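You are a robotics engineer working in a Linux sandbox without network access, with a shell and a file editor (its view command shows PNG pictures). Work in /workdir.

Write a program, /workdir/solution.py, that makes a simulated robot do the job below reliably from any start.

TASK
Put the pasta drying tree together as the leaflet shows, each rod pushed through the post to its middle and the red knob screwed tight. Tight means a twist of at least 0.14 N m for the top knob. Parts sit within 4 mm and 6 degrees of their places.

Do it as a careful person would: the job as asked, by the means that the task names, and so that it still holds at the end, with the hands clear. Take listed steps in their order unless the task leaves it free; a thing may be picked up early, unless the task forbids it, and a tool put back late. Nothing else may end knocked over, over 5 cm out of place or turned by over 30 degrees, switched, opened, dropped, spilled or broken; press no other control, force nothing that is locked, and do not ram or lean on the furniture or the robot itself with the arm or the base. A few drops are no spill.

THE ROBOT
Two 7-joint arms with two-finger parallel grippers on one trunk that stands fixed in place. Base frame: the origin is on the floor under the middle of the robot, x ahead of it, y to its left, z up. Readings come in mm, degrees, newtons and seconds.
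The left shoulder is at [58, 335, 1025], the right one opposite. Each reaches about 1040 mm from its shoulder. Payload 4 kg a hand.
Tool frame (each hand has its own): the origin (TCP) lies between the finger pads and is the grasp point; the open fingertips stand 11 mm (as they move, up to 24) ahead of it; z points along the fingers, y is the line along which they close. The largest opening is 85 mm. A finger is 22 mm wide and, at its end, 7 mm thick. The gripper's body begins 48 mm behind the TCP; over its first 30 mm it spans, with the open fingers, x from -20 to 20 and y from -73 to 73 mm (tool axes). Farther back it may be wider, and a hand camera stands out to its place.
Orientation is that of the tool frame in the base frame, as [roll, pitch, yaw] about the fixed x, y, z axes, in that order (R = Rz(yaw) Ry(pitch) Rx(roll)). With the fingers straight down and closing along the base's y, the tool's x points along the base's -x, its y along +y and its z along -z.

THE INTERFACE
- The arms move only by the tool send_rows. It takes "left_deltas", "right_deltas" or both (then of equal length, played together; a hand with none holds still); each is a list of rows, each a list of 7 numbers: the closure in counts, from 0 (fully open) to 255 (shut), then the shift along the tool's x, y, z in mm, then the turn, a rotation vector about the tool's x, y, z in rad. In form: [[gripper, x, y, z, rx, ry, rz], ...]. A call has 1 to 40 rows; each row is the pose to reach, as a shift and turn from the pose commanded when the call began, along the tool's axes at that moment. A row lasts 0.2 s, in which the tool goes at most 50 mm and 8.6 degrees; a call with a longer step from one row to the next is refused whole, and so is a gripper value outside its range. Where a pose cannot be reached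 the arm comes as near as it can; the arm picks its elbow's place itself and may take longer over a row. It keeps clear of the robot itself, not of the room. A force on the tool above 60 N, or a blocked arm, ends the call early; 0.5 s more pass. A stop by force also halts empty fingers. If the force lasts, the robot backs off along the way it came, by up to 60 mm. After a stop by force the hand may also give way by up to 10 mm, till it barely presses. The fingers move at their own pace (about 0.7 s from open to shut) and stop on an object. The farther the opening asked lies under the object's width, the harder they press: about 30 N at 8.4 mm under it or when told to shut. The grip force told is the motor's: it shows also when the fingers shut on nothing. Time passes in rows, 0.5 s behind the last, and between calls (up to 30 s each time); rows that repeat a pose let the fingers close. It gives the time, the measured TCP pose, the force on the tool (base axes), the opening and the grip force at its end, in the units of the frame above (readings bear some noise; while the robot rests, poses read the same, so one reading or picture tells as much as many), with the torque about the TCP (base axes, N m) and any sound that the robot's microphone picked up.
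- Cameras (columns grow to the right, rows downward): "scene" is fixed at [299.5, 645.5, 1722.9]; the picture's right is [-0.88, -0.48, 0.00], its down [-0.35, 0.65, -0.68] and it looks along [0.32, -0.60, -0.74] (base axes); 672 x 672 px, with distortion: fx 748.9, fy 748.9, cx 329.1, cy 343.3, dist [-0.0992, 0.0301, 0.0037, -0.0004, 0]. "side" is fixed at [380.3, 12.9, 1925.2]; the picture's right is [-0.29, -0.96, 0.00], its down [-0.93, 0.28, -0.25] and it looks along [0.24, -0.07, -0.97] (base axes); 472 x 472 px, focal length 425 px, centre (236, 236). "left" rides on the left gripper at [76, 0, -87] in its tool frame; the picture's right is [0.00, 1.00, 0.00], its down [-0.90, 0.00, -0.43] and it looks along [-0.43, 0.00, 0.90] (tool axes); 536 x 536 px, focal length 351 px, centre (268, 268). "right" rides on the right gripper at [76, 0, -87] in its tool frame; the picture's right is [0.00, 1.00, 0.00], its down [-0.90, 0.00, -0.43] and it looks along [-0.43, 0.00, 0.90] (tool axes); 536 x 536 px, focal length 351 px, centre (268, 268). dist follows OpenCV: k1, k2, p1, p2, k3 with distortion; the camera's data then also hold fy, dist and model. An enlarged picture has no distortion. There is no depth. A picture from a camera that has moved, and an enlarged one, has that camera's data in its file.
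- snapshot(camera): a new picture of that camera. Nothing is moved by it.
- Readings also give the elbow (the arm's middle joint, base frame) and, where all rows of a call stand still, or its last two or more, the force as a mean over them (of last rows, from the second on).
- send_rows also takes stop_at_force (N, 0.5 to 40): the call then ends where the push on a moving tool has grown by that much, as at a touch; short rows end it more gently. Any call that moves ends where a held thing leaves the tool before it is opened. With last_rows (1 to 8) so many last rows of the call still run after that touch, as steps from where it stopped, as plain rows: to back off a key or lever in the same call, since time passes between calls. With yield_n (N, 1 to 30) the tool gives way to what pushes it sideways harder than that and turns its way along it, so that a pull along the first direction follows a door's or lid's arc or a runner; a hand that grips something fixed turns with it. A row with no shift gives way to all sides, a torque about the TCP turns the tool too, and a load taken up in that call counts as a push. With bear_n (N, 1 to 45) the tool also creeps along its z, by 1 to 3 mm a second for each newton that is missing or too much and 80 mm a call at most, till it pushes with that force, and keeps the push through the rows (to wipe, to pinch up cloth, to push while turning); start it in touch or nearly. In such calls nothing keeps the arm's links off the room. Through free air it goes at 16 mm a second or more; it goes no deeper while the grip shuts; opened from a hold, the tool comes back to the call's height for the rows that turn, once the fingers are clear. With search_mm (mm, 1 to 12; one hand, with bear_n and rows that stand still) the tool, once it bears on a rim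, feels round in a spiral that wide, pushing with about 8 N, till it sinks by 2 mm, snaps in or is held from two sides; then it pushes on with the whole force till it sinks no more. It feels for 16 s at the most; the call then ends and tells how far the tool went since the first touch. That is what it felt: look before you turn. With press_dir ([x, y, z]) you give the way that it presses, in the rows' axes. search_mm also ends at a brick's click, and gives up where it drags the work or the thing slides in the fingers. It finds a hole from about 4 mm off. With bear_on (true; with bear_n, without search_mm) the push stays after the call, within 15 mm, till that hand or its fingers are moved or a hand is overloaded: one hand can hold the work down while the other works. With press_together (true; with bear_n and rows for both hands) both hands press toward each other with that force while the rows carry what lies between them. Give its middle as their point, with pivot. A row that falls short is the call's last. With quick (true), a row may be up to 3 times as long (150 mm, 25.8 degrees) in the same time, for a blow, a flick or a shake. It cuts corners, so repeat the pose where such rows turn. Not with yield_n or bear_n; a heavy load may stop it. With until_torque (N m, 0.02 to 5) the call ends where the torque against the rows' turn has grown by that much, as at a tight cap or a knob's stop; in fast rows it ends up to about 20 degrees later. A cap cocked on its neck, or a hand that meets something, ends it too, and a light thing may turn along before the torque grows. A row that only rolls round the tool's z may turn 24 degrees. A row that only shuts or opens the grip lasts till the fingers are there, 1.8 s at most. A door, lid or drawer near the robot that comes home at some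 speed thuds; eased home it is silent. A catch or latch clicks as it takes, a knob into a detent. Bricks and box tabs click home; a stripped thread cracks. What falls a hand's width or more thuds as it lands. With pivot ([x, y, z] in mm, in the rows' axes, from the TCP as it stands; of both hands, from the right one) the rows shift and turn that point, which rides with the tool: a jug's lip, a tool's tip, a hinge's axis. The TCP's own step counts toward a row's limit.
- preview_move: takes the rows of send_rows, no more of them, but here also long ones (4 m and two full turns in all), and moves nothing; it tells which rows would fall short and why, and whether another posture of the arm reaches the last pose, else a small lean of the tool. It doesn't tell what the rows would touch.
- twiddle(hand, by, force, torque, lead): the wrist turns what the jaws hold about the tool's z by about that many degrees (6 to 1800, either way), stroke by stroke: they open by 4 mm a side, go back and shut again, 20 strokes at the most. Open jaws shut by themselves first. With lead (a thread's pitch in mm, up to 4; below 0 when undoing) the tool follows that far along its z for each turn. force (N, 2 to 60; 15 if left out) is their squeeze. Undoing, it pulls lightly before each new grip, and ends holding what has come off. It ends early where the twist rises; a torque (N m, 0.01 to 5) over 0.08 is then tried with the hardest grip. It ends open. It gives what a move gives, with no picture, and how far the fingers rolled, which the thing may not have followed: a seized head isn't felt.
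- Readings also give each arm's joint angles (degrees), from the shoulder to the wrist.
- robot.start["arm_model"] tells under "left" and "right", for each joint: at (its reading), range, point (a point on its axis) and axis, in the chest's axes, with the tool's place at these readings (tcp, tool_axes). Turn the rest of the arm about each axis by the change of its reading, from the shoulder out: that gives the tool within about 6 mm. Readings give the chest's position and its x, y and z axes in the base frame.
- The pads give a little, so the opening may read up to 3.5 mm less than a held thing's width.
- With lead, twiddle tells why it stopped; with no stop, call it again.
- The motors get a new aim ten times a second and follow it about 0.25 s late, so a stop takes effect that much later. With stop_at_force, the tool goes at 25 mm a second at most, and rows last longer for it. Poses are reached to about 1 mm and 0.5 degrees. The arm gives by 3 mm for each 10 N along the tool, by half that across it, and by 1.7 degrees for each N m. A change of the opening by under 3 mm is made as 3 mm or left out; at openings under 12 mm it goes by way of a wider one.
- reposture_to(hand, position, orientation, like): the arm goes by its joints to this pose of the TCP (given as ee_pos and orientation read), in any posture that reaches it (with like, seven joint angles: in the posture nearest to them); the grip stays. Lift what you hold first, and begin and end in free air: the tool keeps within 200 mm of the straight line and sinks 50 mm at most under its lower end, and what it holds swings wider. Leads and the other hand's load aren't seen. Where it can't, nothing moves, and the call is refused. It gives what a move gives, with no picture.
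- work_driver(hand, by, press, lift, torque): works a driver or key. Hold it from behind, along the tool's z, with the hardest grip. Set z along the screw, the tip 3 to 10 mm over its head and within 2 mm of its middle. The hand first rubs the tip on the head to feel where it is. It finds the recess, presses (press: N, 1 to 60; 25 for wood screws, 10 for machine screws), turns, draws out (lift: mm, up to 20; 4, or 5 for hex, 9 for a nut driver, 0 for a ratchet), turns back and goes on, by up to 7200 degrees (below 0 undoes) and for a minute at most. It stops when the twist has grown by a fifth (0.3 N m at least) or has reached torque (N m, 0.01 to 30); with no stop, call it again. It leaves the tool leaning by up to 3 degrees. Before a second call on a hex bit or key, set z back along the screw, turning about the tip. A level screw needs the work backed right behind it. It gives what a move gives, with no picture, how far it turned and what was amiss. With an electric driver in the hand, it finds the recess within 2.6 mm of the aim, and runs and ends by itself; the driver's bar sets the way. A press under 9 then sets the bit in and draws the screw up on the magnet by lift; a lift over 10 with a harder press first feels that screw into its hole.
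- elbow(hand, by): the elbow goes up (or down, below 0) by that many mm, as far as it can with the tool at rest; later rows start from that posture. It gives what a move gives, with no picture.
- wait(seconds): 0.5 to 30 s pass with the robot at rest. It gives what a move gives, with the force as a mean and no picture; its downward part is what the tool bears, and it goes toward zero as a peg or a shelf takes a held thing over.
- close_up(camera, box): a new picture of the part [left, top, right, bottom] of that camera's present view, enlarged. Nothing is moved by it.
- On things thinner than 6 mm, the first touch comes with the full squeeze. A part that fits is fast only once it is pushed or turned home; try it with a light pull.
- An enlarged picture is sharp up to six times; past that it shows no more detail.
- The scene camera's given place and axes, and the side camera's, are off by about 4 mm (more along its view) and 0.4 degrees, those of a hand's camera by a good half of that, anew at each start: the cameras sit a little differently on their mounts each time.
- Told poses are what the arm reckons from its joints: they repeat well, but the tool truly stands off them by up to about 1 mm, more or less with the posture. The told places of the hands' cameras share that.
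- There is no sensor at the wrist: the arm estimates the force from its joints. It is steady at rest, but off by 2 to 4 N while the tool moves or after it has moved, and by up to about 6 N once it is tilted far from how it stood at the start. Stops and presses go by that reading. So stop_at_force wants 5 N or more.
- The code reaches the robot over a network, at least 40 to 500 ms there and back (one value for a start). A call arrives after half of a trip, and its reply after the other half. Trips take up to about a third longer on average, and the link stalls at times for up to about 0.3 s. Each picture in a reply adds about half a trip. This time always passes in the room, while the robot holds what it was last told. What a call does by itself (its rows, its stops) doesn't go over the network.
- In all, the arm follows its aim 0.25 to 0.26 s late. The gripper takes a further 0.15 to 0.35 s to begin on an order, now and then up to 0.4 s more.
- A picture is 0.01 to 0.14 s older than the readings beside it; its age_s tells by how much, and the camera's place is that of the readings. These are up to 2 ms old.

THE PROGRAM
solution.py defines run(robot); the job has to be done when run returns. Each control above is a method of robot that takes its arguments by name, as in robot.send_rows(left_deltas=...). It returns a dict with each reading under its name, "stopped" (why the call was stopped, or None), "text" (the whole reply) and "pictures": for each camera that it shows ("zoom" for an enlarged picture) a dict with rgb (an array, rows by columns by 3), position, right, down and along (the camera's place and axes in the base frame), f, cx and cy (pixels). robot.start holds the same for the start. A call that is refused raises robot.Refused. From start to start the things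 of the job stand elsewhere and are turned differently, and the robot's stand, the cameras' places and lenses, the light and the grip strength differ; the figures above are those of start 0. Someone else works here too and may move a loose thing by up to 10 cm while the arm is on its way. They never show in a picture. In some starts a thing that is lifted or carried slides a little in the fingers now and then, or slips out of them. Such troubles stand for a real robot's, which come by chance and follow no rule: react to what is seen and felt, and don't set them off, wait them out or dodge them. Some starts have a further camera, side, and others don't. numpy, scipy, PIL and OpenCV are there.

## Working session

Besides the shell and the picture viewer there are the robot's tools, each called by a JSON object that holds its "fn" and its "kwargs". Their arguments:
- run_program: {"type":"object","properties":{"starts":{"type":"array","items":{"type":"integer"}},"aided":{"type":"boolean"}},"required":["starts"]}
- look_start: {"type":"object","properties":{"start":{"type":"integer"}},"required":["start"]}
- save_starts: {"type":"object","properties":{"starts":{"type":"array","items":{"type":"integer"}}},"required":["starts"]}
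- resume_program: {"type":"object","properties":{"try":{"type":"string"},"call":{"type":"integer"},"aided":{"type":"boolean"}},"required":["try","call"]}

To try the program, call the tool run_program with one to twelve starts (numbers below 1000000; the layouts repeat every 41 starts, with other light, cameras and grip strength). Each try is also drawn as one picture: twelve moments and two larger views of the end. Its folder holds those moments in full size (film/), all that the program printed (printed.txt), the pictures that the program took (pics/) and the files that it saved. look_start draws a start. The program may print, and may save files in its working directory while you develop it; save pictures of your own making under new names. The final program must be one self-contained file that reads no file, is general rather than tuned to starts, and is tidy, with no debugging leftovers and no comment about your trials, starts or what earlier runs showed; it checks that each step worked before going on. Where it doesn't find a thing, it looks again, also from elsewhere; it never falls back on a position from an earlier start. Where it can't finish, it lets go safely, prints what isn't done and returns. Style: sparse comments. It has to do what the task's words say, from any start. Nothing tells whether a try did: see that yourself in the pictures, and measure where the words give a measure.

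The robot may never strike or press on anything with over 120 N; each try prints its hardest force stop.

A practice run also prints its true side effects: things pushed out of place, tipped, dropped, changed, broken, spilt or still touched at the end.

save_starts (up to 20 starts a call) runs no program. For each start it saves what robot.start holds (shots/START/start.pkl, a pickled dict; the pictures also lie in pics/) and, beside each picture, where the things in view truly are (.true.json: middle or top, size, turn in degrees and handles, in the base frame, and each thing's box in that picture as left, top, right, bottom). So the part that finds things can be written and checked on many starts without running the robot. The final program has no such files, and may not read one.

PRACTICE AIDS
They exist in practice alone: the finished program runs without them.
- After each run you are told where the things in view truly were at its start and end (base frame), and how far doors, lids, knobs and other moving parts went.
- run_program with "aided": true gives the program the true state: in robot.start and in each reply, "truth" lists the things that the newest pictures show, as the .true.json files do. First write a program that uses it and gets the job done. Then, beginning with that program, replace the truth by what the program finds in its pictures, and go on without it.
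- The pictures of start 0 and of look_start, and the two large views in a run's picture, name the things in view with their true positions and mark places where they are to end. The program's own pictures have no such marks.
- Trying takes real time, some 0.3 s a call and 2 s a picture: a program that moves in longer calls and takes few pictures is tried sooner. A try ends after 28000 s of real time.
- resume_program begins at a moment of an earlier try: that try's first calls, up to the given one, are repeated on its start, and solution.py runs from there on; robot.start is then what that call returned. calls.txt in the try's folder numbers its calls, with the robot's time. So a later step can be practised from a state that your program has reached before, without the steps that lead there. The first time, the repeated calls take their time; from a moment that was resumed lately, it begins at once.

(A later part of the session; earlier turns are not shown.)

View /tmp/a.png

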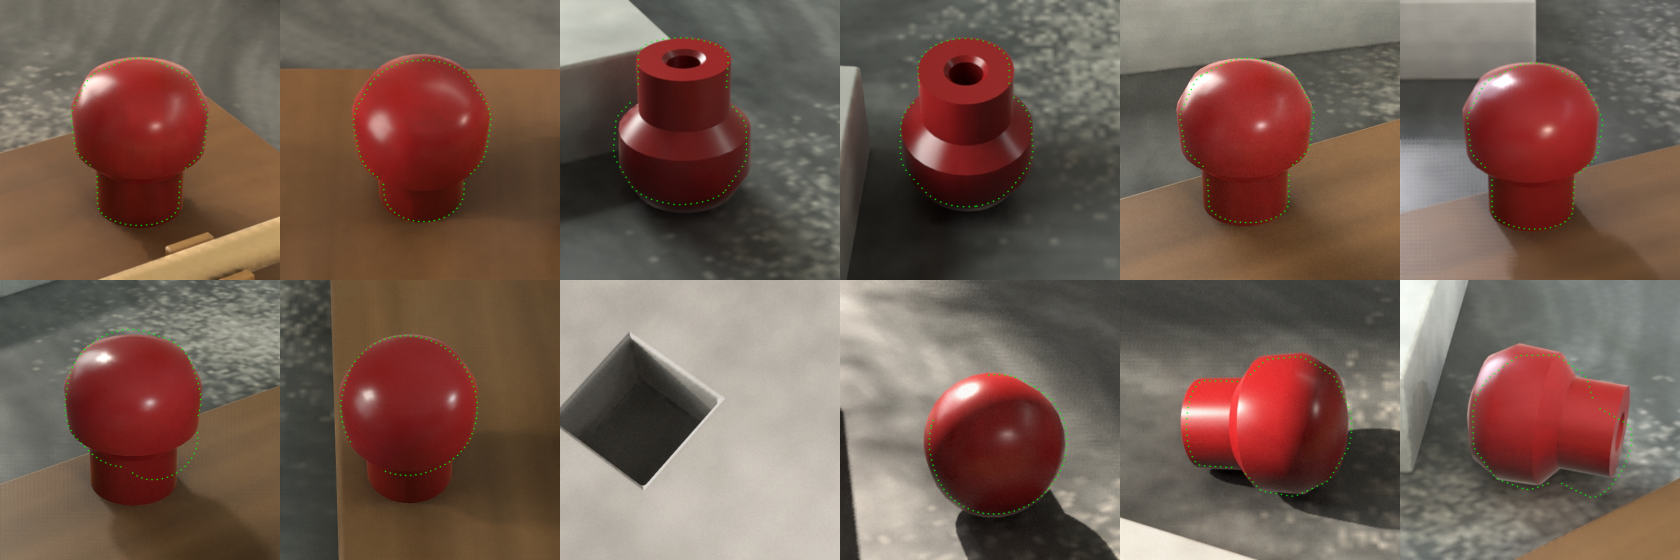

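```bash
cd /workdir && ls -la . src dev && cat src/a_geo.py src/b_arm.py
```

```text
.:
total 36
drwxr-xr-x  8 agent agent 4096 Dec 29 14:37 .
drwxr-xr-x 22 root  root  4096 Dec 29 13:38 ..
drwxr-xr-x  3 agent agent 4096 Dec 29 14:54 dev
drwxr-xr-x  2 agent agent 4096 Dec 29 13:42 pics
drwxr-xr-x 42 agent agent 4096 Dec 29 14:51 runs
drwxr-xr-x 42 agent agent 4096 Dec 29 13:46 shots
-rw-r--r--  1 agent agent 1660 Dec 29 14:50 solution.py
drwxr-xr-x  2 agent agent 4096 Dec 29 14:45 src
drwxr-xr-x  3 agent agent 4096 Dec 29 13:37 start0

dev:
total 64
drwxr-xr-x 3 agent agent 4096 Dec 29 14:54 .
drwxr-xr-x 8 agent agent 4096 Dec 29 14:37 ..
drwxr-xr-x 2 agent agent 4096 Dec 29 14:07 __pycache__
-rw-r--r-- 1 agent agent 8267 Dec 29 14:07 base.py
-rw-r--r-- 1 agent agent  612 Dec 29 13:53 k0.py
-rw-r--r-- 1 agent agent  722 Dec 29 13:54 k1.py
-rw-r--r-- 1 agent agent  680 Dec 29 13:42 m.py
-rw-r--r-- 1 agent agent 1811 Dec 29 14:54 off.py
-rw-r--r-- 1 agent agent  660 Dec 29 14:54 t1.py
-rw-r--r-- 1 agent agent  834 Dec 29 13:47 t2.py
-rw-r--r-- 1 agent agent  570 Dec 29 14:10 t3.py
-rw-r--r-- 1 agent agent 1934 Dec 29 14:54 t_all.py
-rw-r--r-- 1 agent agent  844 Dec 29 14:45 t_foot.py
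-rw-r--r-- 1 agent agent 1114 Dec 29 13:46 tab.py

src:
total 44
drwxr-xr-x 2 agent agent  4096 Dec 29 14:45 .
drwxr-xr-x 8 agent agent  4096 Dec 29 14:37 ..
-rw-r--r-- 1 agent agent  3422 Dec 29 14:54 a_geo.py
-rw-r--r-- 1 agent agent  7240 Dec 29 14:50 b_arm.py
-rw-r--r-- 1 agent agent 21267 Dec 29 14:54 c_vis.py
"""Puts the pasta drying tree together: post into the foot, eight rods from the bottom up, knob on top."""
import itertools

import cv2
import numpy as np
from scipy.spatial.transform import Rotation

X, Y, UP = np.eye(3)

# Sizes in mm. A part's frame has z along its axis: the foot's lies in its top face,
# the post's and the knob's in their lower ends, a rod's in its middle.
TABLE = 740.0
BOARD_HALF, BOARD_HEIGHT, CRADLE_HEIGHT = (150.0, 130.0), 10.0, 19.0
FOOT_HALF, FOOT_HEIGHT, SOCKET_HALF, SOCKET_DEPTH = 80.0, 30.0, 16.4, 24.0
POST_HALF, POST_LENGTH, STUD = 16.0, 250.0, 12.0
HOLES = [85.0 + 20 * i for i in range(8)]
ROD_HALF, ROD_RADIUS = 140.0, 5.0
KNOB_RADIUS, KNOB_WAIST, KNOB_HEIGHT = 18.0, 24.0, 40.0
KNOB_NECK = [(0, 11.4), (12, 11.4)]
KNOB_HEAD = [(12, 11.4), (19, 17.3), (27, 18), (35, 14), (40, 6)]


class Trouble(Exception):
    """A step didn't work out."""


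def unit(v):
    v = np.asarray(v, float)
    return v / np.linalg.norm(v, axis=-1, keepdims=True)


def heading(angle):
    return np.array([np.cos(np.radians(angle)), np.sin(np.radians(angle)), 0.0])


def bearing(v):
    return np.degrees(np.arctan2(v[1], v[0]))


def wrap(angle, period=360):
    return (angle + period / 2) % period - period / 2


def turn(axis, angle):
    return Rotation.from_rotvec(unit(axis) * np.radians(angle)).as_matrix()


def pose(place=(0, 0, 0), axes=np.eye(3)):
    T = np.eye(4)
    T[:3, :3], T[:3, 3] = axes, place
    return T


def frame(place, z, x):
    z = unit(z)
    x = unit(x - np.dot(x, z) * z)
    return pose(place, np.column_stack([x, np.cross(z, x), z]))


def stance(place, course, pitch):
    """A tool pose that points along a course, pitched down, with the camera on top."""
    c, s = np.cos(np.radians(pitch)), np.sin(np.radians(pitch))
    return frame(place, c * heading(course) - s * UP, s * heading(course) + c * UP)


def inv(T):
    return np.linalg.inv(T)


def apply(T, points):
    return np.asarray(points, float) @ T[:3, :3].T + T[:3, 3]


def shifted(T, shift):
    return pose(T[:3, 3] + shift, T[:3, :3])


def turned(T, axis, angle, pivot):
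    R = turn(axis, angle)
    return pose(pivot - R @ pivot, R) @ T


def nudged(T, twist):
    """T moved by a shift (mm) and a turn (degrees) in its own axes."""
    return T @ pose(twist[:3], Rotation.from_rotvec(np.radians(twist[3:6])).as_matrix())


def twist_between(A, B):
    D = inv(A) @ B
    return np.r_[D[:3, 3], np.degrees(Rotation.from_matrix(D[:3, :3]).as_rotvec())]


def apart(A, B):
    twist = twist_between(A, B)
    return np.linalg.norm(twist[:3]), np.linalg.norm(twist[3:])


def between(start, stops, step, angle, ease=False):
    poses = []
    for stop in stops:
        far, wide = apart(start, stop)
        n = max(1, int(np.ceil(max(far / step, wide / angle) * (1.6 if ease else 1))))
        shares = np.arange(1, n + 1) / n
        twist = twist_between(start, stop)
        poses += [nudged(start, twist * share) for share in ((1 - np.cos(np.pi * shares)) / 2 if ease else shares)]
        start = stop
    return poses


def aim(target, course, elevation, distance, roll=0.0, lift=10.0):
    """A camera pose that looks down at a target, which lies a little above the picture's middle."""
    sight = stance(target, course, elevation)[:3, 2]
    T = stance(target - distance * sight, course, elevation + lift)
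    return turned(frame(T[:3, 3], T[:3, 2], T[:3, 1]), sight, roll, T[:3, 3])
# ---------------------------------------------------------------- arms

UPPER_ARM, FOREARM, HAND = 420.8, 314.4, 309.5
LIMITS = np.array([[-175, 175], [-126, 126], [-175, 175], [2, 145], [-175, 175], [-117, 117], [-175, 175]])
SIGNS = {'left': np.array([-1, 1, 1, 1, 1, 1, 1]), 'right': np.array([1, 1, -1, 1, -1, 1, -1])}
CAMERA = pose((76, 0, -87), np.array([[0, 1, 0], [-.9026, 0, -.4305], [-.4305, 0, .9026]]).T)


def block(T, low, high):
    low, high = np.array(low, float), np.array(high, float)
    return T @ pose((low + high) / 2), (high - low) / 2


def placed(T, blocks):
    return [(T @ B, half) for B, half in blocks]


def link(a, b, radius):
    length = np.linalg.norm(b - a)
    return block(frame(a, b - a, unit([.3, .5, .8])), (-radius, -radius, 0), (radius, radius, length))


def hand_blocks(gap):
    tip, y = 24 - 13 * (gap / 85) ** 2, gap / 2
    span = 62 + 13 * gap / 85
    boxes = [((-20, -span, -98), (20, span, -50)), ((-38, -38, -160), (38, 38, -85)),
             ((-57, -22, -120), (-35, 22, -80)), ((66, -14, -114), (97, 14, -82)),
             ((35, -50, -160), (80, 50, -138)), ((-50, -50, -360), (50, 50, -160))]
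    for s in (-1, 1):
        boxes += [((-11, s * y, tip - 12), (11, s * (y + 8), tip)),
                  ((-11, s * y, tip - 48), (11, s * (y + 14), tip - 12)),
                  ((-19, s * y, tip - 70), (19, s * (y + 32), tip - 48))]
    return [block(np.eye(4), np.minimum(a, b), np.maximum(a, b)) for a, b in boxes]


def skin(blocks, spacing=9.0):
    """Points on the edges and faces of boxes; coarser on big ones."""
    points = []
    for T, half in blocks:
        pitch = max(spacing, half.min() / 2)
        grid = np.array(list(itertools.product(*[np.linspace(-h, h, int(2 * h / pitch) + 2) for h in half])))
        points.append(apply(T, grid[(np.abs(grid) > half - 1e-6).any(1)]))
    return np.vstack(points)


def clearance(poses, points, blocks):
    """The least distance from points that ride on each pose to any of the boxes."""
    poses = np.asarray(poses)
    cloud = (points @ poses[:, :3, :3].transpose(0, 2, 1) + poses[:, None, :3, 3]).astype(np.float32)
    least = np.full(len(poses), 200.0)
    for T, half in blocks:
        d = np.abs(cloud @ T[:3, :3].astype(np.float32) - (T[:3, 3] @ T[:3, :3]).astype(np.float32)) - half
        least = np.minimum(least, np.maximum(np.maximum(d[..., 0], d[..., 1]), d[..., 2]).min(1))
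    return least


def zyz(M):
    return np.stack([np.arctan2(M[:, 1, 2], M[:, 0, 2]), np.arccos(np.clip(M[:, 2, 2], -1, 1)),
                     np.arctan2(M[:, 2, 1], -M[:, 2, 0])], -1)


class Arm:
    def __init__(self, robot, name, readings):
        self.robot, self.name, self.readings = robot, name, readings
        self.side = 1 if name == 'left' else -1
        self.shoulder = np.array([60, 332 * self.side, 1024.7])
        self.goal = self.pose
        self.opening = min(self.gap, 85.0)
        self.mount = np.eye(4)
        self.held, self.grip = None, None

    def read(self, key):
        return np.array(self.readings[f'{self.name}_{key}'], float)

    @property
    def pose(self):
        return pose(self.read('ee_pos'), Rotation.from_euler('xyz', self.read('orientation'), degrees=True).as_matrix())

    @property
    def gap(self):
        return float(self.read('finger_gap'))

    def postures(self, T):
        """Joint angles that reach T, and how comfortable each is (below 0: of no use)."""
        line = T[:3, 3] - HAND * T[:3, 2] - self.shoulder
        reach = np.linalg.norm(line)
        bend = (reach ** 2 - UPPER_ARM ** 2 - FOREARM ** 2) / (2 * UPPER_ARM * FOREARM)
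        if abs(bend) >= 1:
            return np.zeros((1, 7)), np.array([-99.0])
        axis = line / reach
        top = unit(UP - axis[2] * axis)
        swivel = np.radians(np.arange(-120, 121, 6))[:, None]
        along = (UPPER_ARM ** 2 + reach ** 2 - FOREARM ** 2) / (2 * reach)
        elbow = along * axis + np.sqrt(UPPER_ARM ** 2 - along ** 2) * (
            np.cos(swivel) * top + np.sin(swivel) * np.cross(axis, top))
        upper, fore = elbow / UPPER_ARM, (line - elbow) / FOREARM
        hinge = unit(np.cross(upper, fore))
        first = zyz(np.stack([np.cross(hinge, upper), hinge, upper], -1))
        wrist = zyz(np.stack([np.cross(hinge, fore), hinge, fore], 1) @ T[:3, :3] * [-1, -1, 1])
        joints = np.vstack([np.column_stack([first, np.full(len(first), np.arccos(bend)), w])
                            for w in (wrist, wrist * [1, -1, 1] + [np.pi, 0, np.pi])])
        joints = wrap(np.degrees(joints) * SIGNS[self.name])
        room = np.minimum(joints - LIMITS[:, 0], LIMITS[:, 1] - joints) - [5, 5, 5, 8, 5, 5, 5]
        elbow = np.vstack([elbow, elbow])
        comfort = np.minimum(room.min(1), np.minimum(elbow[:, 2] + 150, elbow[:, 1] * self.side + 200) / 5)
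        return joints, comfort

    def comfort(self, *poses):
        return min(self.postures(T)[1].max() for T in poses)

    def hand(self, opening=None):
        """The hand's boxes in the tool's frame, with what it holds."""
        load = self.held.blocks(self.grip) if self.held else []
        return hand_blocks(self.opening if opening is None else opening) + load

    def blocks(self):
        T = self.pose
        wrist, elbow = T[:3, 3] - HAND * T[:3, 2], self.read('elbow')
        return placed(T, hand_blocks(max(self.gap, 0))) + [link(elbow, wrist, 55), link(self.shoulder, elbow, 60)]

    def rows(self, poses, openings=None):
        rows, last = [], np.zeros(3)
        for T, opening in zip(poses, openings or [self.opening] * len(poses)):
            twist = twist_between(self.goal, T)
            spin = np.radians(twist[3:])
            last = min(spin, spin - 2 * np.pi * unit(spin + 1e-12), key=lambda v: np.linalg.norm(v - last))
            rows.append([int(round(255 - 3 * opening)), *twist[:3].tolist(), *last.tolist()])
        return {self.name + '_deltas': rows}

    def play(self, poses, openings=None, **options):
        """Runs through the poses; returns why the arm was stopped, if it was."""
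        for i in range(0, len(poses), 40):
            part = poses[i:i + 40]
            reply = self.robot.send_rows(**self.rows(part, openings and openings[i:i + 40]), **options)
            self.readings.update(reply)
            halted = reply['stopped'] or 'bear_n' in options
            self.goal = self.pose if halted else part[-1]
            if self.held:
                self.held.pose = self.pose @ self.grip
            if reply['stopped']:
                return reply['stopped']
        return None

    def line(self, *stops, step=45.0, angle=8.0, **options):
        return self.play(between(self.goal, stops, step, angle, ease=True), **options)

    def feel(self, stop, force, step=4.0):
        return self.play(between(self.goal, [stop], step, 2), stop_at_force=force)

    def jaws(self, opening):
        self.opening = opening
        self.play([self.goal])

    def follows(self, stops):
        for step, angle in ((70, 15), (140, 30), (300, 60)):
            poses = between(self.goal, stops, step, angle)
            if len(poses) <= 40:
                return 'fall short' not in self.robot.preview_move(**self.rows(poses))['text']
        return False
```

```bash
cd /workdir && cat src/c_vis.py
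```

```text
# ---------------------------------------------------------------- pictures

class View:
    """A picture of a hand's camera, with the boxes that may hide things in it."""

    def __init__(self, picture, arm, screens=()):
        self.rgb = np.asarray(picture['rgb'], np.float32)
        self.size = self.rgb.shape[0]
        self.lens = np.array([[picture['f'], 0, picture['cx'] - .5], [0, picture['f'], picture['cy'] - .5], [0, 0, 1]])
        self.arm, self.tool, self.screens = arm, arm.pose, list(screens)
        self.seat = inv(self.tool) @ pose(picture['position'], np.column_stack(
            [picture['right'], picture['down'], picture['along']]))
        self.slopes = {}

    @property
    def camera(self):
        return self.tool @ self.arm.mount @ self.seat

    @property
    def eye(self):
        return self.camera[:3, 3]

    def project(self, points, camera=None):
        p = apply(inv(self.camera if camera is None else camera), points) @ self.lens.T
        return p[..., :2] / np.maximum(p[..., 2:], 1)

    def scale(self, points):
        return self.lens[0, 0] / np.maximum(apply(inv(self.camera), points)[..., 2], 20)

    def ray(self, pixel):
        return unit(self.camera[:3, :3] @ inv(self.lens) @ np.r_[pixel, 1])

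    def sees(self, points):
        uv = self.project(points)
        free = ((uv > 3) & (uv < self.size - 4)).all(1)
        for T, half in self.screens:
            eye = apply(inv(T), self.eye)
            if (np.abs(eye) > half + 3).any():
                way = apply(inv(T), points) - eye + 1e-9
                a, b = (-half - 1 - eye) / way, (half + 1 - eye) / way
                enter, leave = np.minimum(a, b).max(1), np.maximum(a, b).min(1)
                free &= ~((enter < leave) & (enter > 0) & (enter < 1))
        return free

    def flat(self, T, half, step):
        """The picture laid out on the x-y plane of T."""
        n = 2 * int(half / step) + 1
        grid = np.array([[step, 0, -step * (n // 2)], [0, step, -step * (n // 2)], [0, 0, 0], [0, 0, 1]])
        return cv2.warpPerspective(self.rgb, self.lens @ (inv(self.camera) @ T @ grid)[:3], (n, n),
                                   flags=cv2.INTER_LINEAR | cv2.WARP_INVERSE_MAP)

    def contrast(self, uv, normals, blur):
        """The size of the colour step across a line through each pixel."""
        blur = max(1.0, round(blur * 2) / 2)
        if blur not in self.slopes:
            soft = cv2.GaussianBlur(self.rgb, (0, 0), blur) * (blur * 1.45 / 8)
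            self.slopes[blur] = cv2.Sobel(soft, -1, 1, 0), cv2.Sobel(soft, -1, 0, 1)
        uv = uv.astype(np.float32)
        gx, gy = (cv2.remap(g, uv, None, cv2.INTER_LINEAR) for g in self.slopes[blur])
        return np.linalg.norm(gx * normals[..., :1] + gy * normals[..., 1:], axis=-1)


def stroke(a, b, spacing=6.0, trim=2.0):
    """Rows of point and tangent along a straight edge."""
    a, b = np.array(a, float), np.array(b, float)
    length = np.linalg.norm(b - a)
    steps = np.linspace(trim, length - trim, int(length / spacing) + 2)[:, None]
    return np.hstack([a + steps * unit(b - a), 0 * steps + unit(b - a)])


def ring(centre, u, v, radius, n=12):
    a = np.linspace(0, 2 * np.pi, n, endpoint=False)[:, None]
    return np.hstack([centre + radius * (np.cos(a) * u + np.sin(a) * v), np.cos(a) * v - np.sin(a) * u])


def box_edges(low, high, eye, spacings):
    corners, edges = np.array([low, high], float), []
    facing = np.array([eye < corners[0], eye > corners[1]])
    for k, spacing in enumerate(spacings):
        i, j = (k + 1) % 3, (k + 2) % 3
        for s, t in itertools.product((0, 1), repeat=2):
            if spacing and (facing[s, i] or facing[t, j]):
                a, b = corners.copy()
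                a[i], a[j] = b[i], b[j] = corners[s, i], corners[t, j]
                edges.append(stroke(a, b, spacing))
    return np.vstack(edges)


def foot_outline(eye):
    return box_edges((-FOOT_HALF, -FOOT_HALF, -FOOT_HEIGHT), (FOOT_HALF, FOOT_HALF, 0), eye, (6, 6, 6))


def board_outline(eye):
    return box_edges(-np.r_[BOARD_HALF, BOARD_HEIGHT], np.r_[BOARD_HALF, 0], eye, (10, 10, 0))


def hole_axis(i):
    return X if i % 2 else Y


def post_outline(eye, holes=range(8), ends=True):
    edges = [box_edges((-POST_HALF, -POST_HALF, 0), (POST_HALF, POST_HALF, POST_LENGTH), eye, (3 * ends, 3 * ends, 6))]
    for i in holes:
        out = hole_axis(i) * np.sign(eye @ hole_axis(i))
        centre = POST_HALF * out + HOLES[i] * UP
        if unit(eye - centre) @ out > .4:
            edges.append(ring(centre, UP, np.cross(out, UP), 5.5))
    return np.vstack(edges)


def rod_outline(eye, ends=True):
    toward = unit(eye * [1, 1, 0])
    across = np.cross(UP, toward)
    edges = [stroke(s * ROD_RADIUS * across - ROD_HALF * UP, s * ROD_RADIUS * across + ROD_HALF * UP, 6, 5)
             for s in (-1, 1)]
    for s in (-1, 1) * ends:
        rims = [s * ROD_HALF * UP + t * 3 * toward for t in (-1, 1)]
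        rims += [s * (ROD_HALF - 3) * UP + t * ROD_RADIUS * toward for t in (-1, 1)]
        off = np.linalg.norm(eye[:2])
        rim = max(rims, key=lambda p: s * (p[2] - eye[2]) / (off - p @ toward))
        edges.append(stroke(rim - 1.5 * across, rim + 1.5 * across, .5, 0))
    return np.vstack(edges)


def knob_rims(profile):
    return np.vstack([ring(z * UP, X, Y, radius, 36)[:, :3] for z, radius in profile])


KNOB_RIMS = [knob_rims(KNOB_NECK), knob_rims(KNOB_HEAD)]


def knob_outline(eye):
    lens = inv(frame(eye, KNOB_WAIST * UP - eye, unit([.3, .5, .8])))

    def drawn(points):
        p = apply(lens, points)
        return (p[:, :2] / p[:, 2:] * np.linalg.norm(eye)).astype(np.float32)
    hulls = [rims[cv2.convexHull(drawn(rims), returnPoints=False)[:, 0]] for rims in KNOB_RIMS]
    edges = []
    for hull, other in (hulls, hulls[::-1]):
        loop = np.vstack([hull, hull[:1]])
        run = np.r_[0, np.cumsum(np.linalg.norm(np.diff(drawn(loop), axis=0), axis=1) + 1e-6)]
        at = np.arange(0, run[-1], 1.5)
        k = np.searchsorted(run, at, 'right') - 1
        way = loop[k + 1] - loop[k]
        points = loop[k] + way * ((at - run[k]) / np.diff(run)[k])[:, None]
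        border = drawn(other)
        clear = [cv2.pointPolygonTest(border, p.tolist(), True) < -1 for p in drawn(points)]
        edges.append(np.hstack([points, unit(way + 1e-9)])[clear])
    return np.vstack(edges)


def visible(view, outline, T):
    edges = outline(apply(inv(T), view.eye))
    edges = edges[view.sees(apply(T, edges[:, :3]))]
    uv = view.project(apply(T, edges[:, :3]))
    along = unit(view.project(apply(T, edges[:, :3] + edges[:, 3:])) - uv + 1e-9)
    return edges[:, :3], along[:, ::-1] * [1, -1]


def sweep(sights, T, *ranges, blur=1.0, hinge=np.eye(4)):
    """Tries every mix of (twist index, reach, step) on T; returns the pose whose outline fits best."""
    twists = np.zeros((1, 6))
    for index, reach, step in ranges:
        values = np.arange(-int(reach / step), int(reach / step) + 1) * step
        twists = (twists[:, None] + values[:, None] * np.eye(6)[index]).reshape(-1, 6)
    turns = Rotation.from_rotvec(np.radians(twists[:, 3:])).as_matrix()
    score = np.zeros(len(twists))
    for view, outline in sights:
        points, normals = visible(view, outline, T)
        if len(points):
            soft = blur * np.median(view.scale(apply(T, points)))
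            for part in np.array_split(np.arange(len(twists)), len(twists) // 2000 + 1):
                moved = apply(inv(hinge), points) @ turns[part].transpose(0, 2, 1) + twists[part, None, :3]
                step = view.contrast(view.project(apply(T @ hinge, moved)), normals, soft)
                score[part] += (step / (step + 25)).sum(1)
    score -= 1e-4 * np.abs(twists).sum(1)
    return nudged(T @ hinge, twists[score.argmax()]) @ inv(hinge)


def match(view, outline, T, reach):
    """Pairs outline points with the nearest clear edges. Returns the pairs and how many points were in view."""
    points, normals = visible(view, outline, T)
    if not len(points):
        return (points, normals, normals, np.zeros(0)), 0
    uv, scale = view.project(apply(T, points)), view.scale(apply(T, points))
    ticks = np.linspace(-1, 1, 41)
    span = (reach * scale + 1.5)[:, None]
    step = view.contrast(uv[:, None] + (span * ticks)[..., None] * normals[:, None], normals[:, None],
                         .3 * np.median(scale))
    step = cv2.GaussianBlur(step, (5, 1), 1)
    peaks = (step[:, 1:-1] >= step[:, :-2]) & (step[:, 1:-1] > step[:, 2:]) & (step[:, 1:-1] > 5)
    k = (peaks * step[:, 1:-1] * (1 - .7 * ticks[1:-1] ** 2)).argmax(1) + 1
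    a, b, c = (step[np.arange(len(k)), k + d] for d in (-1, 0, 1))
    offset = ticks[k] + .025 * (c - a) / np.maximum(2 * b - a - c, 1e-6)
    ok = peaks.any(1)
    found = uv + span * offset[:, None] * normals
    return (points[ok], normals[ok], found[ok], scale[ok]), len(points)


def misses(view, pairs, T, camera=None):
    points, normals, found, scale = pairs
    return ((view.project(apply(T, points), camera) - found) * normals).sum(1) / scale


def solve(residuals, x, noise):
    """Robust least squares; each unknown is counted in units of how far it may be off."""
    r = residuals(x)
    J = np.column_stack([(residuals(x + .01 * e) - r) / .01 for e in np.eye(len(x))])
    step = np.zeros(len(x))
    for _ in range(12):
        weight = .25 / (noise ** 2 + (r + J @ step) ** 2)
        step = -np.linalg.solve(J.T * weight @ J + np.eye(len(x)), J.T * weight @ r + x)
    return x + step


def share_fitting(sights, T):
    good = total = 0
    for view, outline in sights:
        pairs, n = match(view, outline, T, 1.2)
        good += (np.abs(misses(view, pairs, T)) < .5 + .4 / pairs[3]).sum()
        total += n
    return good / max(total, 30)


def polish(sights, T, spread, reaches=(2.5, 1.5, 1.0), prior=None):
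    """Fits a pose to the edges, within a spread (mm, degrees). Returns it and the share of its outline that fits."""
    prior = T if prior is None else prior
    free = np.flatnonzero(spread)
    basis = np.diag(spread).astype(float)[free]
    x = twist_between(prior, T)[free] / np.array(spread, float)[free]
    for reach in reaches:
        found = [(view, match(view, outline, T, reach)[0]) for view, outline in sights]
        x = solve(lambda x: np.concatenate([misses(view, pairs, nudged(prior, x @ basis)) for view, pairs in found]),
                  x, reach / 3)
        T = nudged(prior, x @ basis)
    return T, share_fitting(sights, T)


def calibrate(views, foot):
    """Finds how a hand's camera truly sits from its views of the foot; returns the foot's pose."""
    arm = views[0].arm
    spread = np.r_[2.5, 2.5, 2.5, .3, .3, .3, 5, 5, .7, 2, [.35] * 3 * len(views)]

    def unpack(x):
        x = x * spread
        T = nudged(foot, np.r_[x[6:9], 0, 0, x[9]])
        return nudged(CAMERA, x[:6]) @ inv(CAMERA), T, [shifted(T, slack) for slack in x[10:].reshape(-1, 3)]

    def residuals(x):
        mount, _, places = unpack(x)
        return np.concatenate([misses(view, pairs, T, view.tool @ mount @ view.seat)
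                               for view, pairs, T in zip(views, found, places)])
    x = np.zeros(len(spread))
    seen = [polish([(view, foot_outline)], sweep([(view, foot_outline)], foot, (0, 14, 1), (1, 14, 1), (2, 6, 2)),
                   (5, 5, 3, .5, .5, 2))[0] for view in views]
    for noise in (1.0, .4, .3):
        found = [match(view, foot_outline, T, 1.2)[0] for view, T in zip(views, seen)]
        x = solve(residuals, x, noise)
        arm.mount, T, seen = unpack(x)
    return T, min(share_fitting([(view, foot_outline)], T) for view, T in zip(views, seen))


def mean_over(image, length, width):
    return cv2.blur(image, (2 * int(length / 4) + 1, 2 * int(width / 4) + 1))


def slid(image, dx, dy):
    return np.roll(image, (-int(round(dy / 2)), -int(round(dx / 2))), (0, 1))


def scan(view, centre, radius, angles, respond, count, gap, fan=25):
    """The best places and courses for a pattern in the level plane through centre, at 2 mm a pixel."""
    hits = []
    for angle in angles:
        T = pose(centre, turn(UP, angle))
        score = respond(view.flat(T, radius + 170, 2.0))[85:-85, 85:-85].copy()
        for _ in range(count):
            v, u = np.unravel_index(score.argmax(), score.shape)
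            place = 2.0 * (np.array([u, v]) - len(score) // 2)
            hits.append((score[v, u], T @ pose(np.r_[place, 0])))
            score[max(v - gap[1] // 2, 0):v + gap[1] // 2 + 1, max(u - gap[0] // 2, 0):u + gap[0] // 2 + 1] = -9
    best = []
    for score, T in sorted(hits, key=lambda hit: -hit[0]):
        twists = [twist_between(B, T) for _, B in best]
        if score > 0 and len(best) < count and not any(
                (np.abs(t[:2]) < gap).all() and abs(wrap(t[5], 180)) <= fan for t in twists):
            best.append((score, T))
    return best


def foot_response(image):
    white = np.log(image.min(2) + 20)
    inside, outside = mean_over(white, 130, 18), mean_over(white, 110, 8)
    inner, outer = mean_over(white, 18, 130), mean_over(white, 8, 110)
    rims = [slid(inside, 0, s * 66) for s in (-1, 1)] + [slid(inner, s * 66, 0) for s in (-1, 1)]
    beyond = [slid(outside, 0, s * 90) for s in (-1, 1)] + [slid(outer, s * 90, 0) for s in (-1, 1)]
    darkest = np.min(rims, 0)
    return np.tanh(darkest - np.array(beyond)).mean(0) + .5 * np.tanh(darkest - mean_over(white, 24, 24))


def hole_response(image):
    red = np.log(image[..., 0] + 20)
    core = mean_over(red, 5, 5)
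    around = np.min([slid(core, 10 * x, 10 * y) for x, y in ((1, 0), (-1, 0), (0, 1), (0, -1))], 0)
    wood = mean_over((image[..., 0] - image[..., 2]) / (image[..., 0] + 20), 200, 20)
    dark = cv2.dilate(np.minimum(around - core, .5), np.ones((3, 3)))
    row = np.sort([slid(dark, x, 0) for x in (-60, -20, 20, 60)], 0)
    return row[:3].mean(0) * (wood > .08)


def rod_response(image):
    light = image[..., 0] + 30
    ridges = []
    for shade in (np.log(image[..., 0] + image[..., 1] + 40), 2 * (image[..., 0] - image[..., 2]) / light):
        core = mean_over(shade, 9, 5)
        ridges.append(core - np.maximum(slid(core, 0, 9), slid(core, 0, -9)))
    ridge = np.clip(np.max(ridges, 0) / .2, 0, 1) * (image[..., 0] > image[..., 2] + 6)
    beyond = mean_over(ridge, 20, 1)
    return mean_over(ridge, 276, 1) - .1 * (slid(beyond, 156, 0) + slid(beyond, -156, 0))


def board_response(image):
    wood = np.clip((image[..., 0] - image[..., 2]) / (image[..., 0] + 20) / .25, 0, 1)
    a, b = BOARD_HALF
    long, short = mean_over(wood, 1.8 * a, 10), mean_over(wood, 10, 1.8 * b)
    steps = [slid(long, 0, s * (b - 8)) - slid(long, 0, s * (b + 12)) for s in (-1, 1)]
    steps += [slid(short, s * (a - 8), 0) - slid(short, s * (a + 12), 0) for s in (-1, 1)]
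    return np.mean(steps, 0) * mean_over(wood, 1.8 * a, 1.8 * b)


def find_foot(views, centre, radius):
    fits = []
    for view in views:
        sights = [(view, foot_outline)]
        for _, T in scan(view, centre, radius, range(0, 90, 10), foot_response, 2, (60, 60), 90):
            T = sweep(sights, T, (0, 12, 2), (1, 12, 2), (5, 24, 1.5), blur=2)
            T, share = polish(sights, T, (5, 5, 3, 0, 0, 3))
            fits.append((share * min(len(visible(view, foot_outline, T)[0]) / 120, 1), T))
    share, T = max(fits, key=lambda fit: fit[0], default=(0, None))
    return pose(np.r_[T[:2, 3], centre[2]], T[:3, :3]) if share > .5 else None


def find_boards(views, centre, radius):
    hits = [(score, T, view) for view in views
            for score, T in scan(view, centre, radius, range(0, 180, 4), board_response, 2, (150, 150), 90)]
    boards = []
    for score, T, view in sorted(hits, key=lambda hit: -hit[0]):
        if score > .45 and all(apart(T, B)[0] > 200 for B in boards):
            T = sweep([(view, board_outline)], T, (0, 10, 2), (1, 10, 2), (5, 3, .5), blur=1.5)
            boards.append(polish([(view, board_outline)], T, (5, 5, 0, 0, 0, 2))[0])
    return boards


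def settle_bar(views, outline, T, middle):
    """Brings a bar that was guessed from the first view onto its edges in all of them."""
    sights = [(view, outline) for view in views]
    hinge = frame(middle * UP, UP, apply(inv(T), views[0].eye))
    T = sweep(sights[:1], T, (1, 6, 1), (3, 3, .3), hinge=hinge)
    T = sweep(sights, T, (0, 42, 2), (4, 16, .8), hinge=hinge, blur=1.5)
    T = sweep(sights, T, (2, 30, .7))
    return polish(sights, T, (3, 3, 3, 1.5, 1.5, 4 * bool(middle)))


def shown_in(views, outline, T):
    """In how many views a pose's outline lies on edges."""
    return sum(share_fitting([(view, outline)], T) > .5 for view in views)


def find_rods(views, centre, radius):
    rods = []
    for k, view in enumerate(views):
        for score, T in scan(view, centre, radius, range(0, 180, 2), rod_response, 8, (140, 8)):
            T = frame(T[:3, 3], T[:3, 0], UP)
            if score < .4 or any(same_line(view, T, known) for known in rods):
                continue
            T, _ = settle_bar(views[k:] + views[:k], rod_outline, T, 0)
            if shown_in(views, rod_outline, T) > 1 and TABLE < T[2, 3] < TABLE + 70 and all(
                    np.linalg.norm(apply(inv(known), T[:3, 3])[:2]) > 8 or abs(known[:3, 2] @ T[:3, 2]) < .99
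                    for known in rods):
                rods.append(T)
    return rods


def same_line(view, A, B):
    normal = unit(np.cross(B[:3, 2], B[:3, 3] - view.eye))
    return np.abs((apply(A, [-100 * UP, 100 * UP]) - view.eye) @ normal).max() < 9 and apart(A, B)[0] < 150


def find_post(views, centre, radius):
    fits = []
    for k, view in enumerate(views):
        for score, T in scan(view, centre, radius, range(0, 180, 3), hole_response, 2, (60, 12)):
            if score < .12:
                continue
            ordered = views[k:] + views[:k]
            T = frame(T[:3, 3] - POST_HALF * UP, T[:3, 0], UP)
            for flip, odd in itertools.product((0, 180), (0, 1)):
                guess = nudged(nudged(T, (0, 0, 0, flip, 0, 0)), (0, 0, -np.mean(HOLES[odd::2]), 0, 0, 90 - 90 * odd))
                guess, share = settle_bar(ordered, post_outline, guess, POST_LENGTH / 2)
                if shown_in(views, post_outline, guess) > 1:
                    fits.append((share, guess))
        if fits:
            return max(fits, key=lambda fit: fit[0])[1]
    return None


def red_blobs(view):
    red, rest = view.rgb[..., 0], view.rgb[..., 1:]
    mask = (red > 1.55 * rest.max(2) + 8) & (rest[..., 0] < 1.25 * rest[..., 1] + 12)
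    mask = cv2.morphologyEx(mask.astype(np.uint8), cv2.MORPH_CLOSE, np.ones((3, 3)))
    return [c for c in cv2.findContours(mask, cv2.RETR_EXTERNAL, cv2.CHAIN_APPROX_NONE)[0] if cv2.contourArea(c) > 40]


def blob_middle(blob):
    m = cv2.moments(blob)
    return np.array([m['m10'], m['m01']]) / m['m00']


def knob_sized(view, blob, place):
    share = cv2.contourArea(blob) / (np.pi * (KNOB_RADIUS * view.scale(place)) ** 2)
    return .45 < share < 1.9 and np.linalg.norm(view.project(place) - blob_middle(blob)) < 9 * view.scale(place)


def find_knob(views, near=None):
    """The knob's pose from the views that show a red patch of its size in one place."""
    blobs = [red_blobs(view) for view in views]
    best, place = [], None
    for (a, ours), (b, theirs) in itertools.combinations(zip(views, blobs), 2):
        for p, q in itertools.product(ours, theirs):
            u, v = a.ray(blob_middle(p)), b.ray(blob_middle(q))
            s, t = np.linalg.lstsq(np.column_stack([u, -v]), b.eye - a.eye, rcond=None)[0]
            guess = (a.eye + s * u + b.eye + t * v) / 2
            if TABLE < guess[2] < TABLE + 320 and (near is None or np.linalg.norm(guess - near) < 150):
                seen = [(view, blob) for view, found in zip(views, blobs) for blob in found
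                        if knob_sized(view, blob, guess)]
                if len(seen) > max(len(best), 1):
                    best, place = seen, guess
    return None if place is None else orient_knob(best, place)


def orient_knob(seen, place):
    heights = np.linspace(-1, 1, 300)
    axes = [np.sqrt(1 - z * z) * heading(137.5 * i) + z * UP for i, z in enumerate(heights)]
    guesses = [frame(place - 22 * axis, axis, unit([.3, .5, .8])) for axis in axes]
    overlap = np.zeros(len(guesses))
    for view, blob in seen:
        zoom = 1.5 / view.scale(place)
        patch = cv2.fillPoly(np.zeros((120, 120), np.uint8),
                             [np.int32(16 * ((blob[:, 0] - blob_middle(blob)) * zoom + 60))], 1, shift=4)
        for i, T in enumerate(guesses):
            drawn = np.zeros_like(patch)
            for rims in KNOB_RIMS:
                uv = (view.project(apply(T, rims[::2])) - view.project(place)) * zoom + 60
                cv2.fillConvexPoly(drawn, cv2.convexHull(np.int32(16 * uv)), 1, shift=4)
            overlap[i] += (drawn & patch).sum() / (drawn | patch).sum()
    sights = [(view, knob_outline) for view, _ in seen]
    fits = []
    for _ in range(4):
        T = guesses[overlap.argmax()]
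        overlap[np.array(axes) @ T[:3, 2] > .8] = 0
        fits.append(polish(sights, T, (4, 4, 4, 12, 12, 0), (3, 2.5, 1.5, 1)))
    return max(fits, key=lambda fit: fit[1])[0]
```

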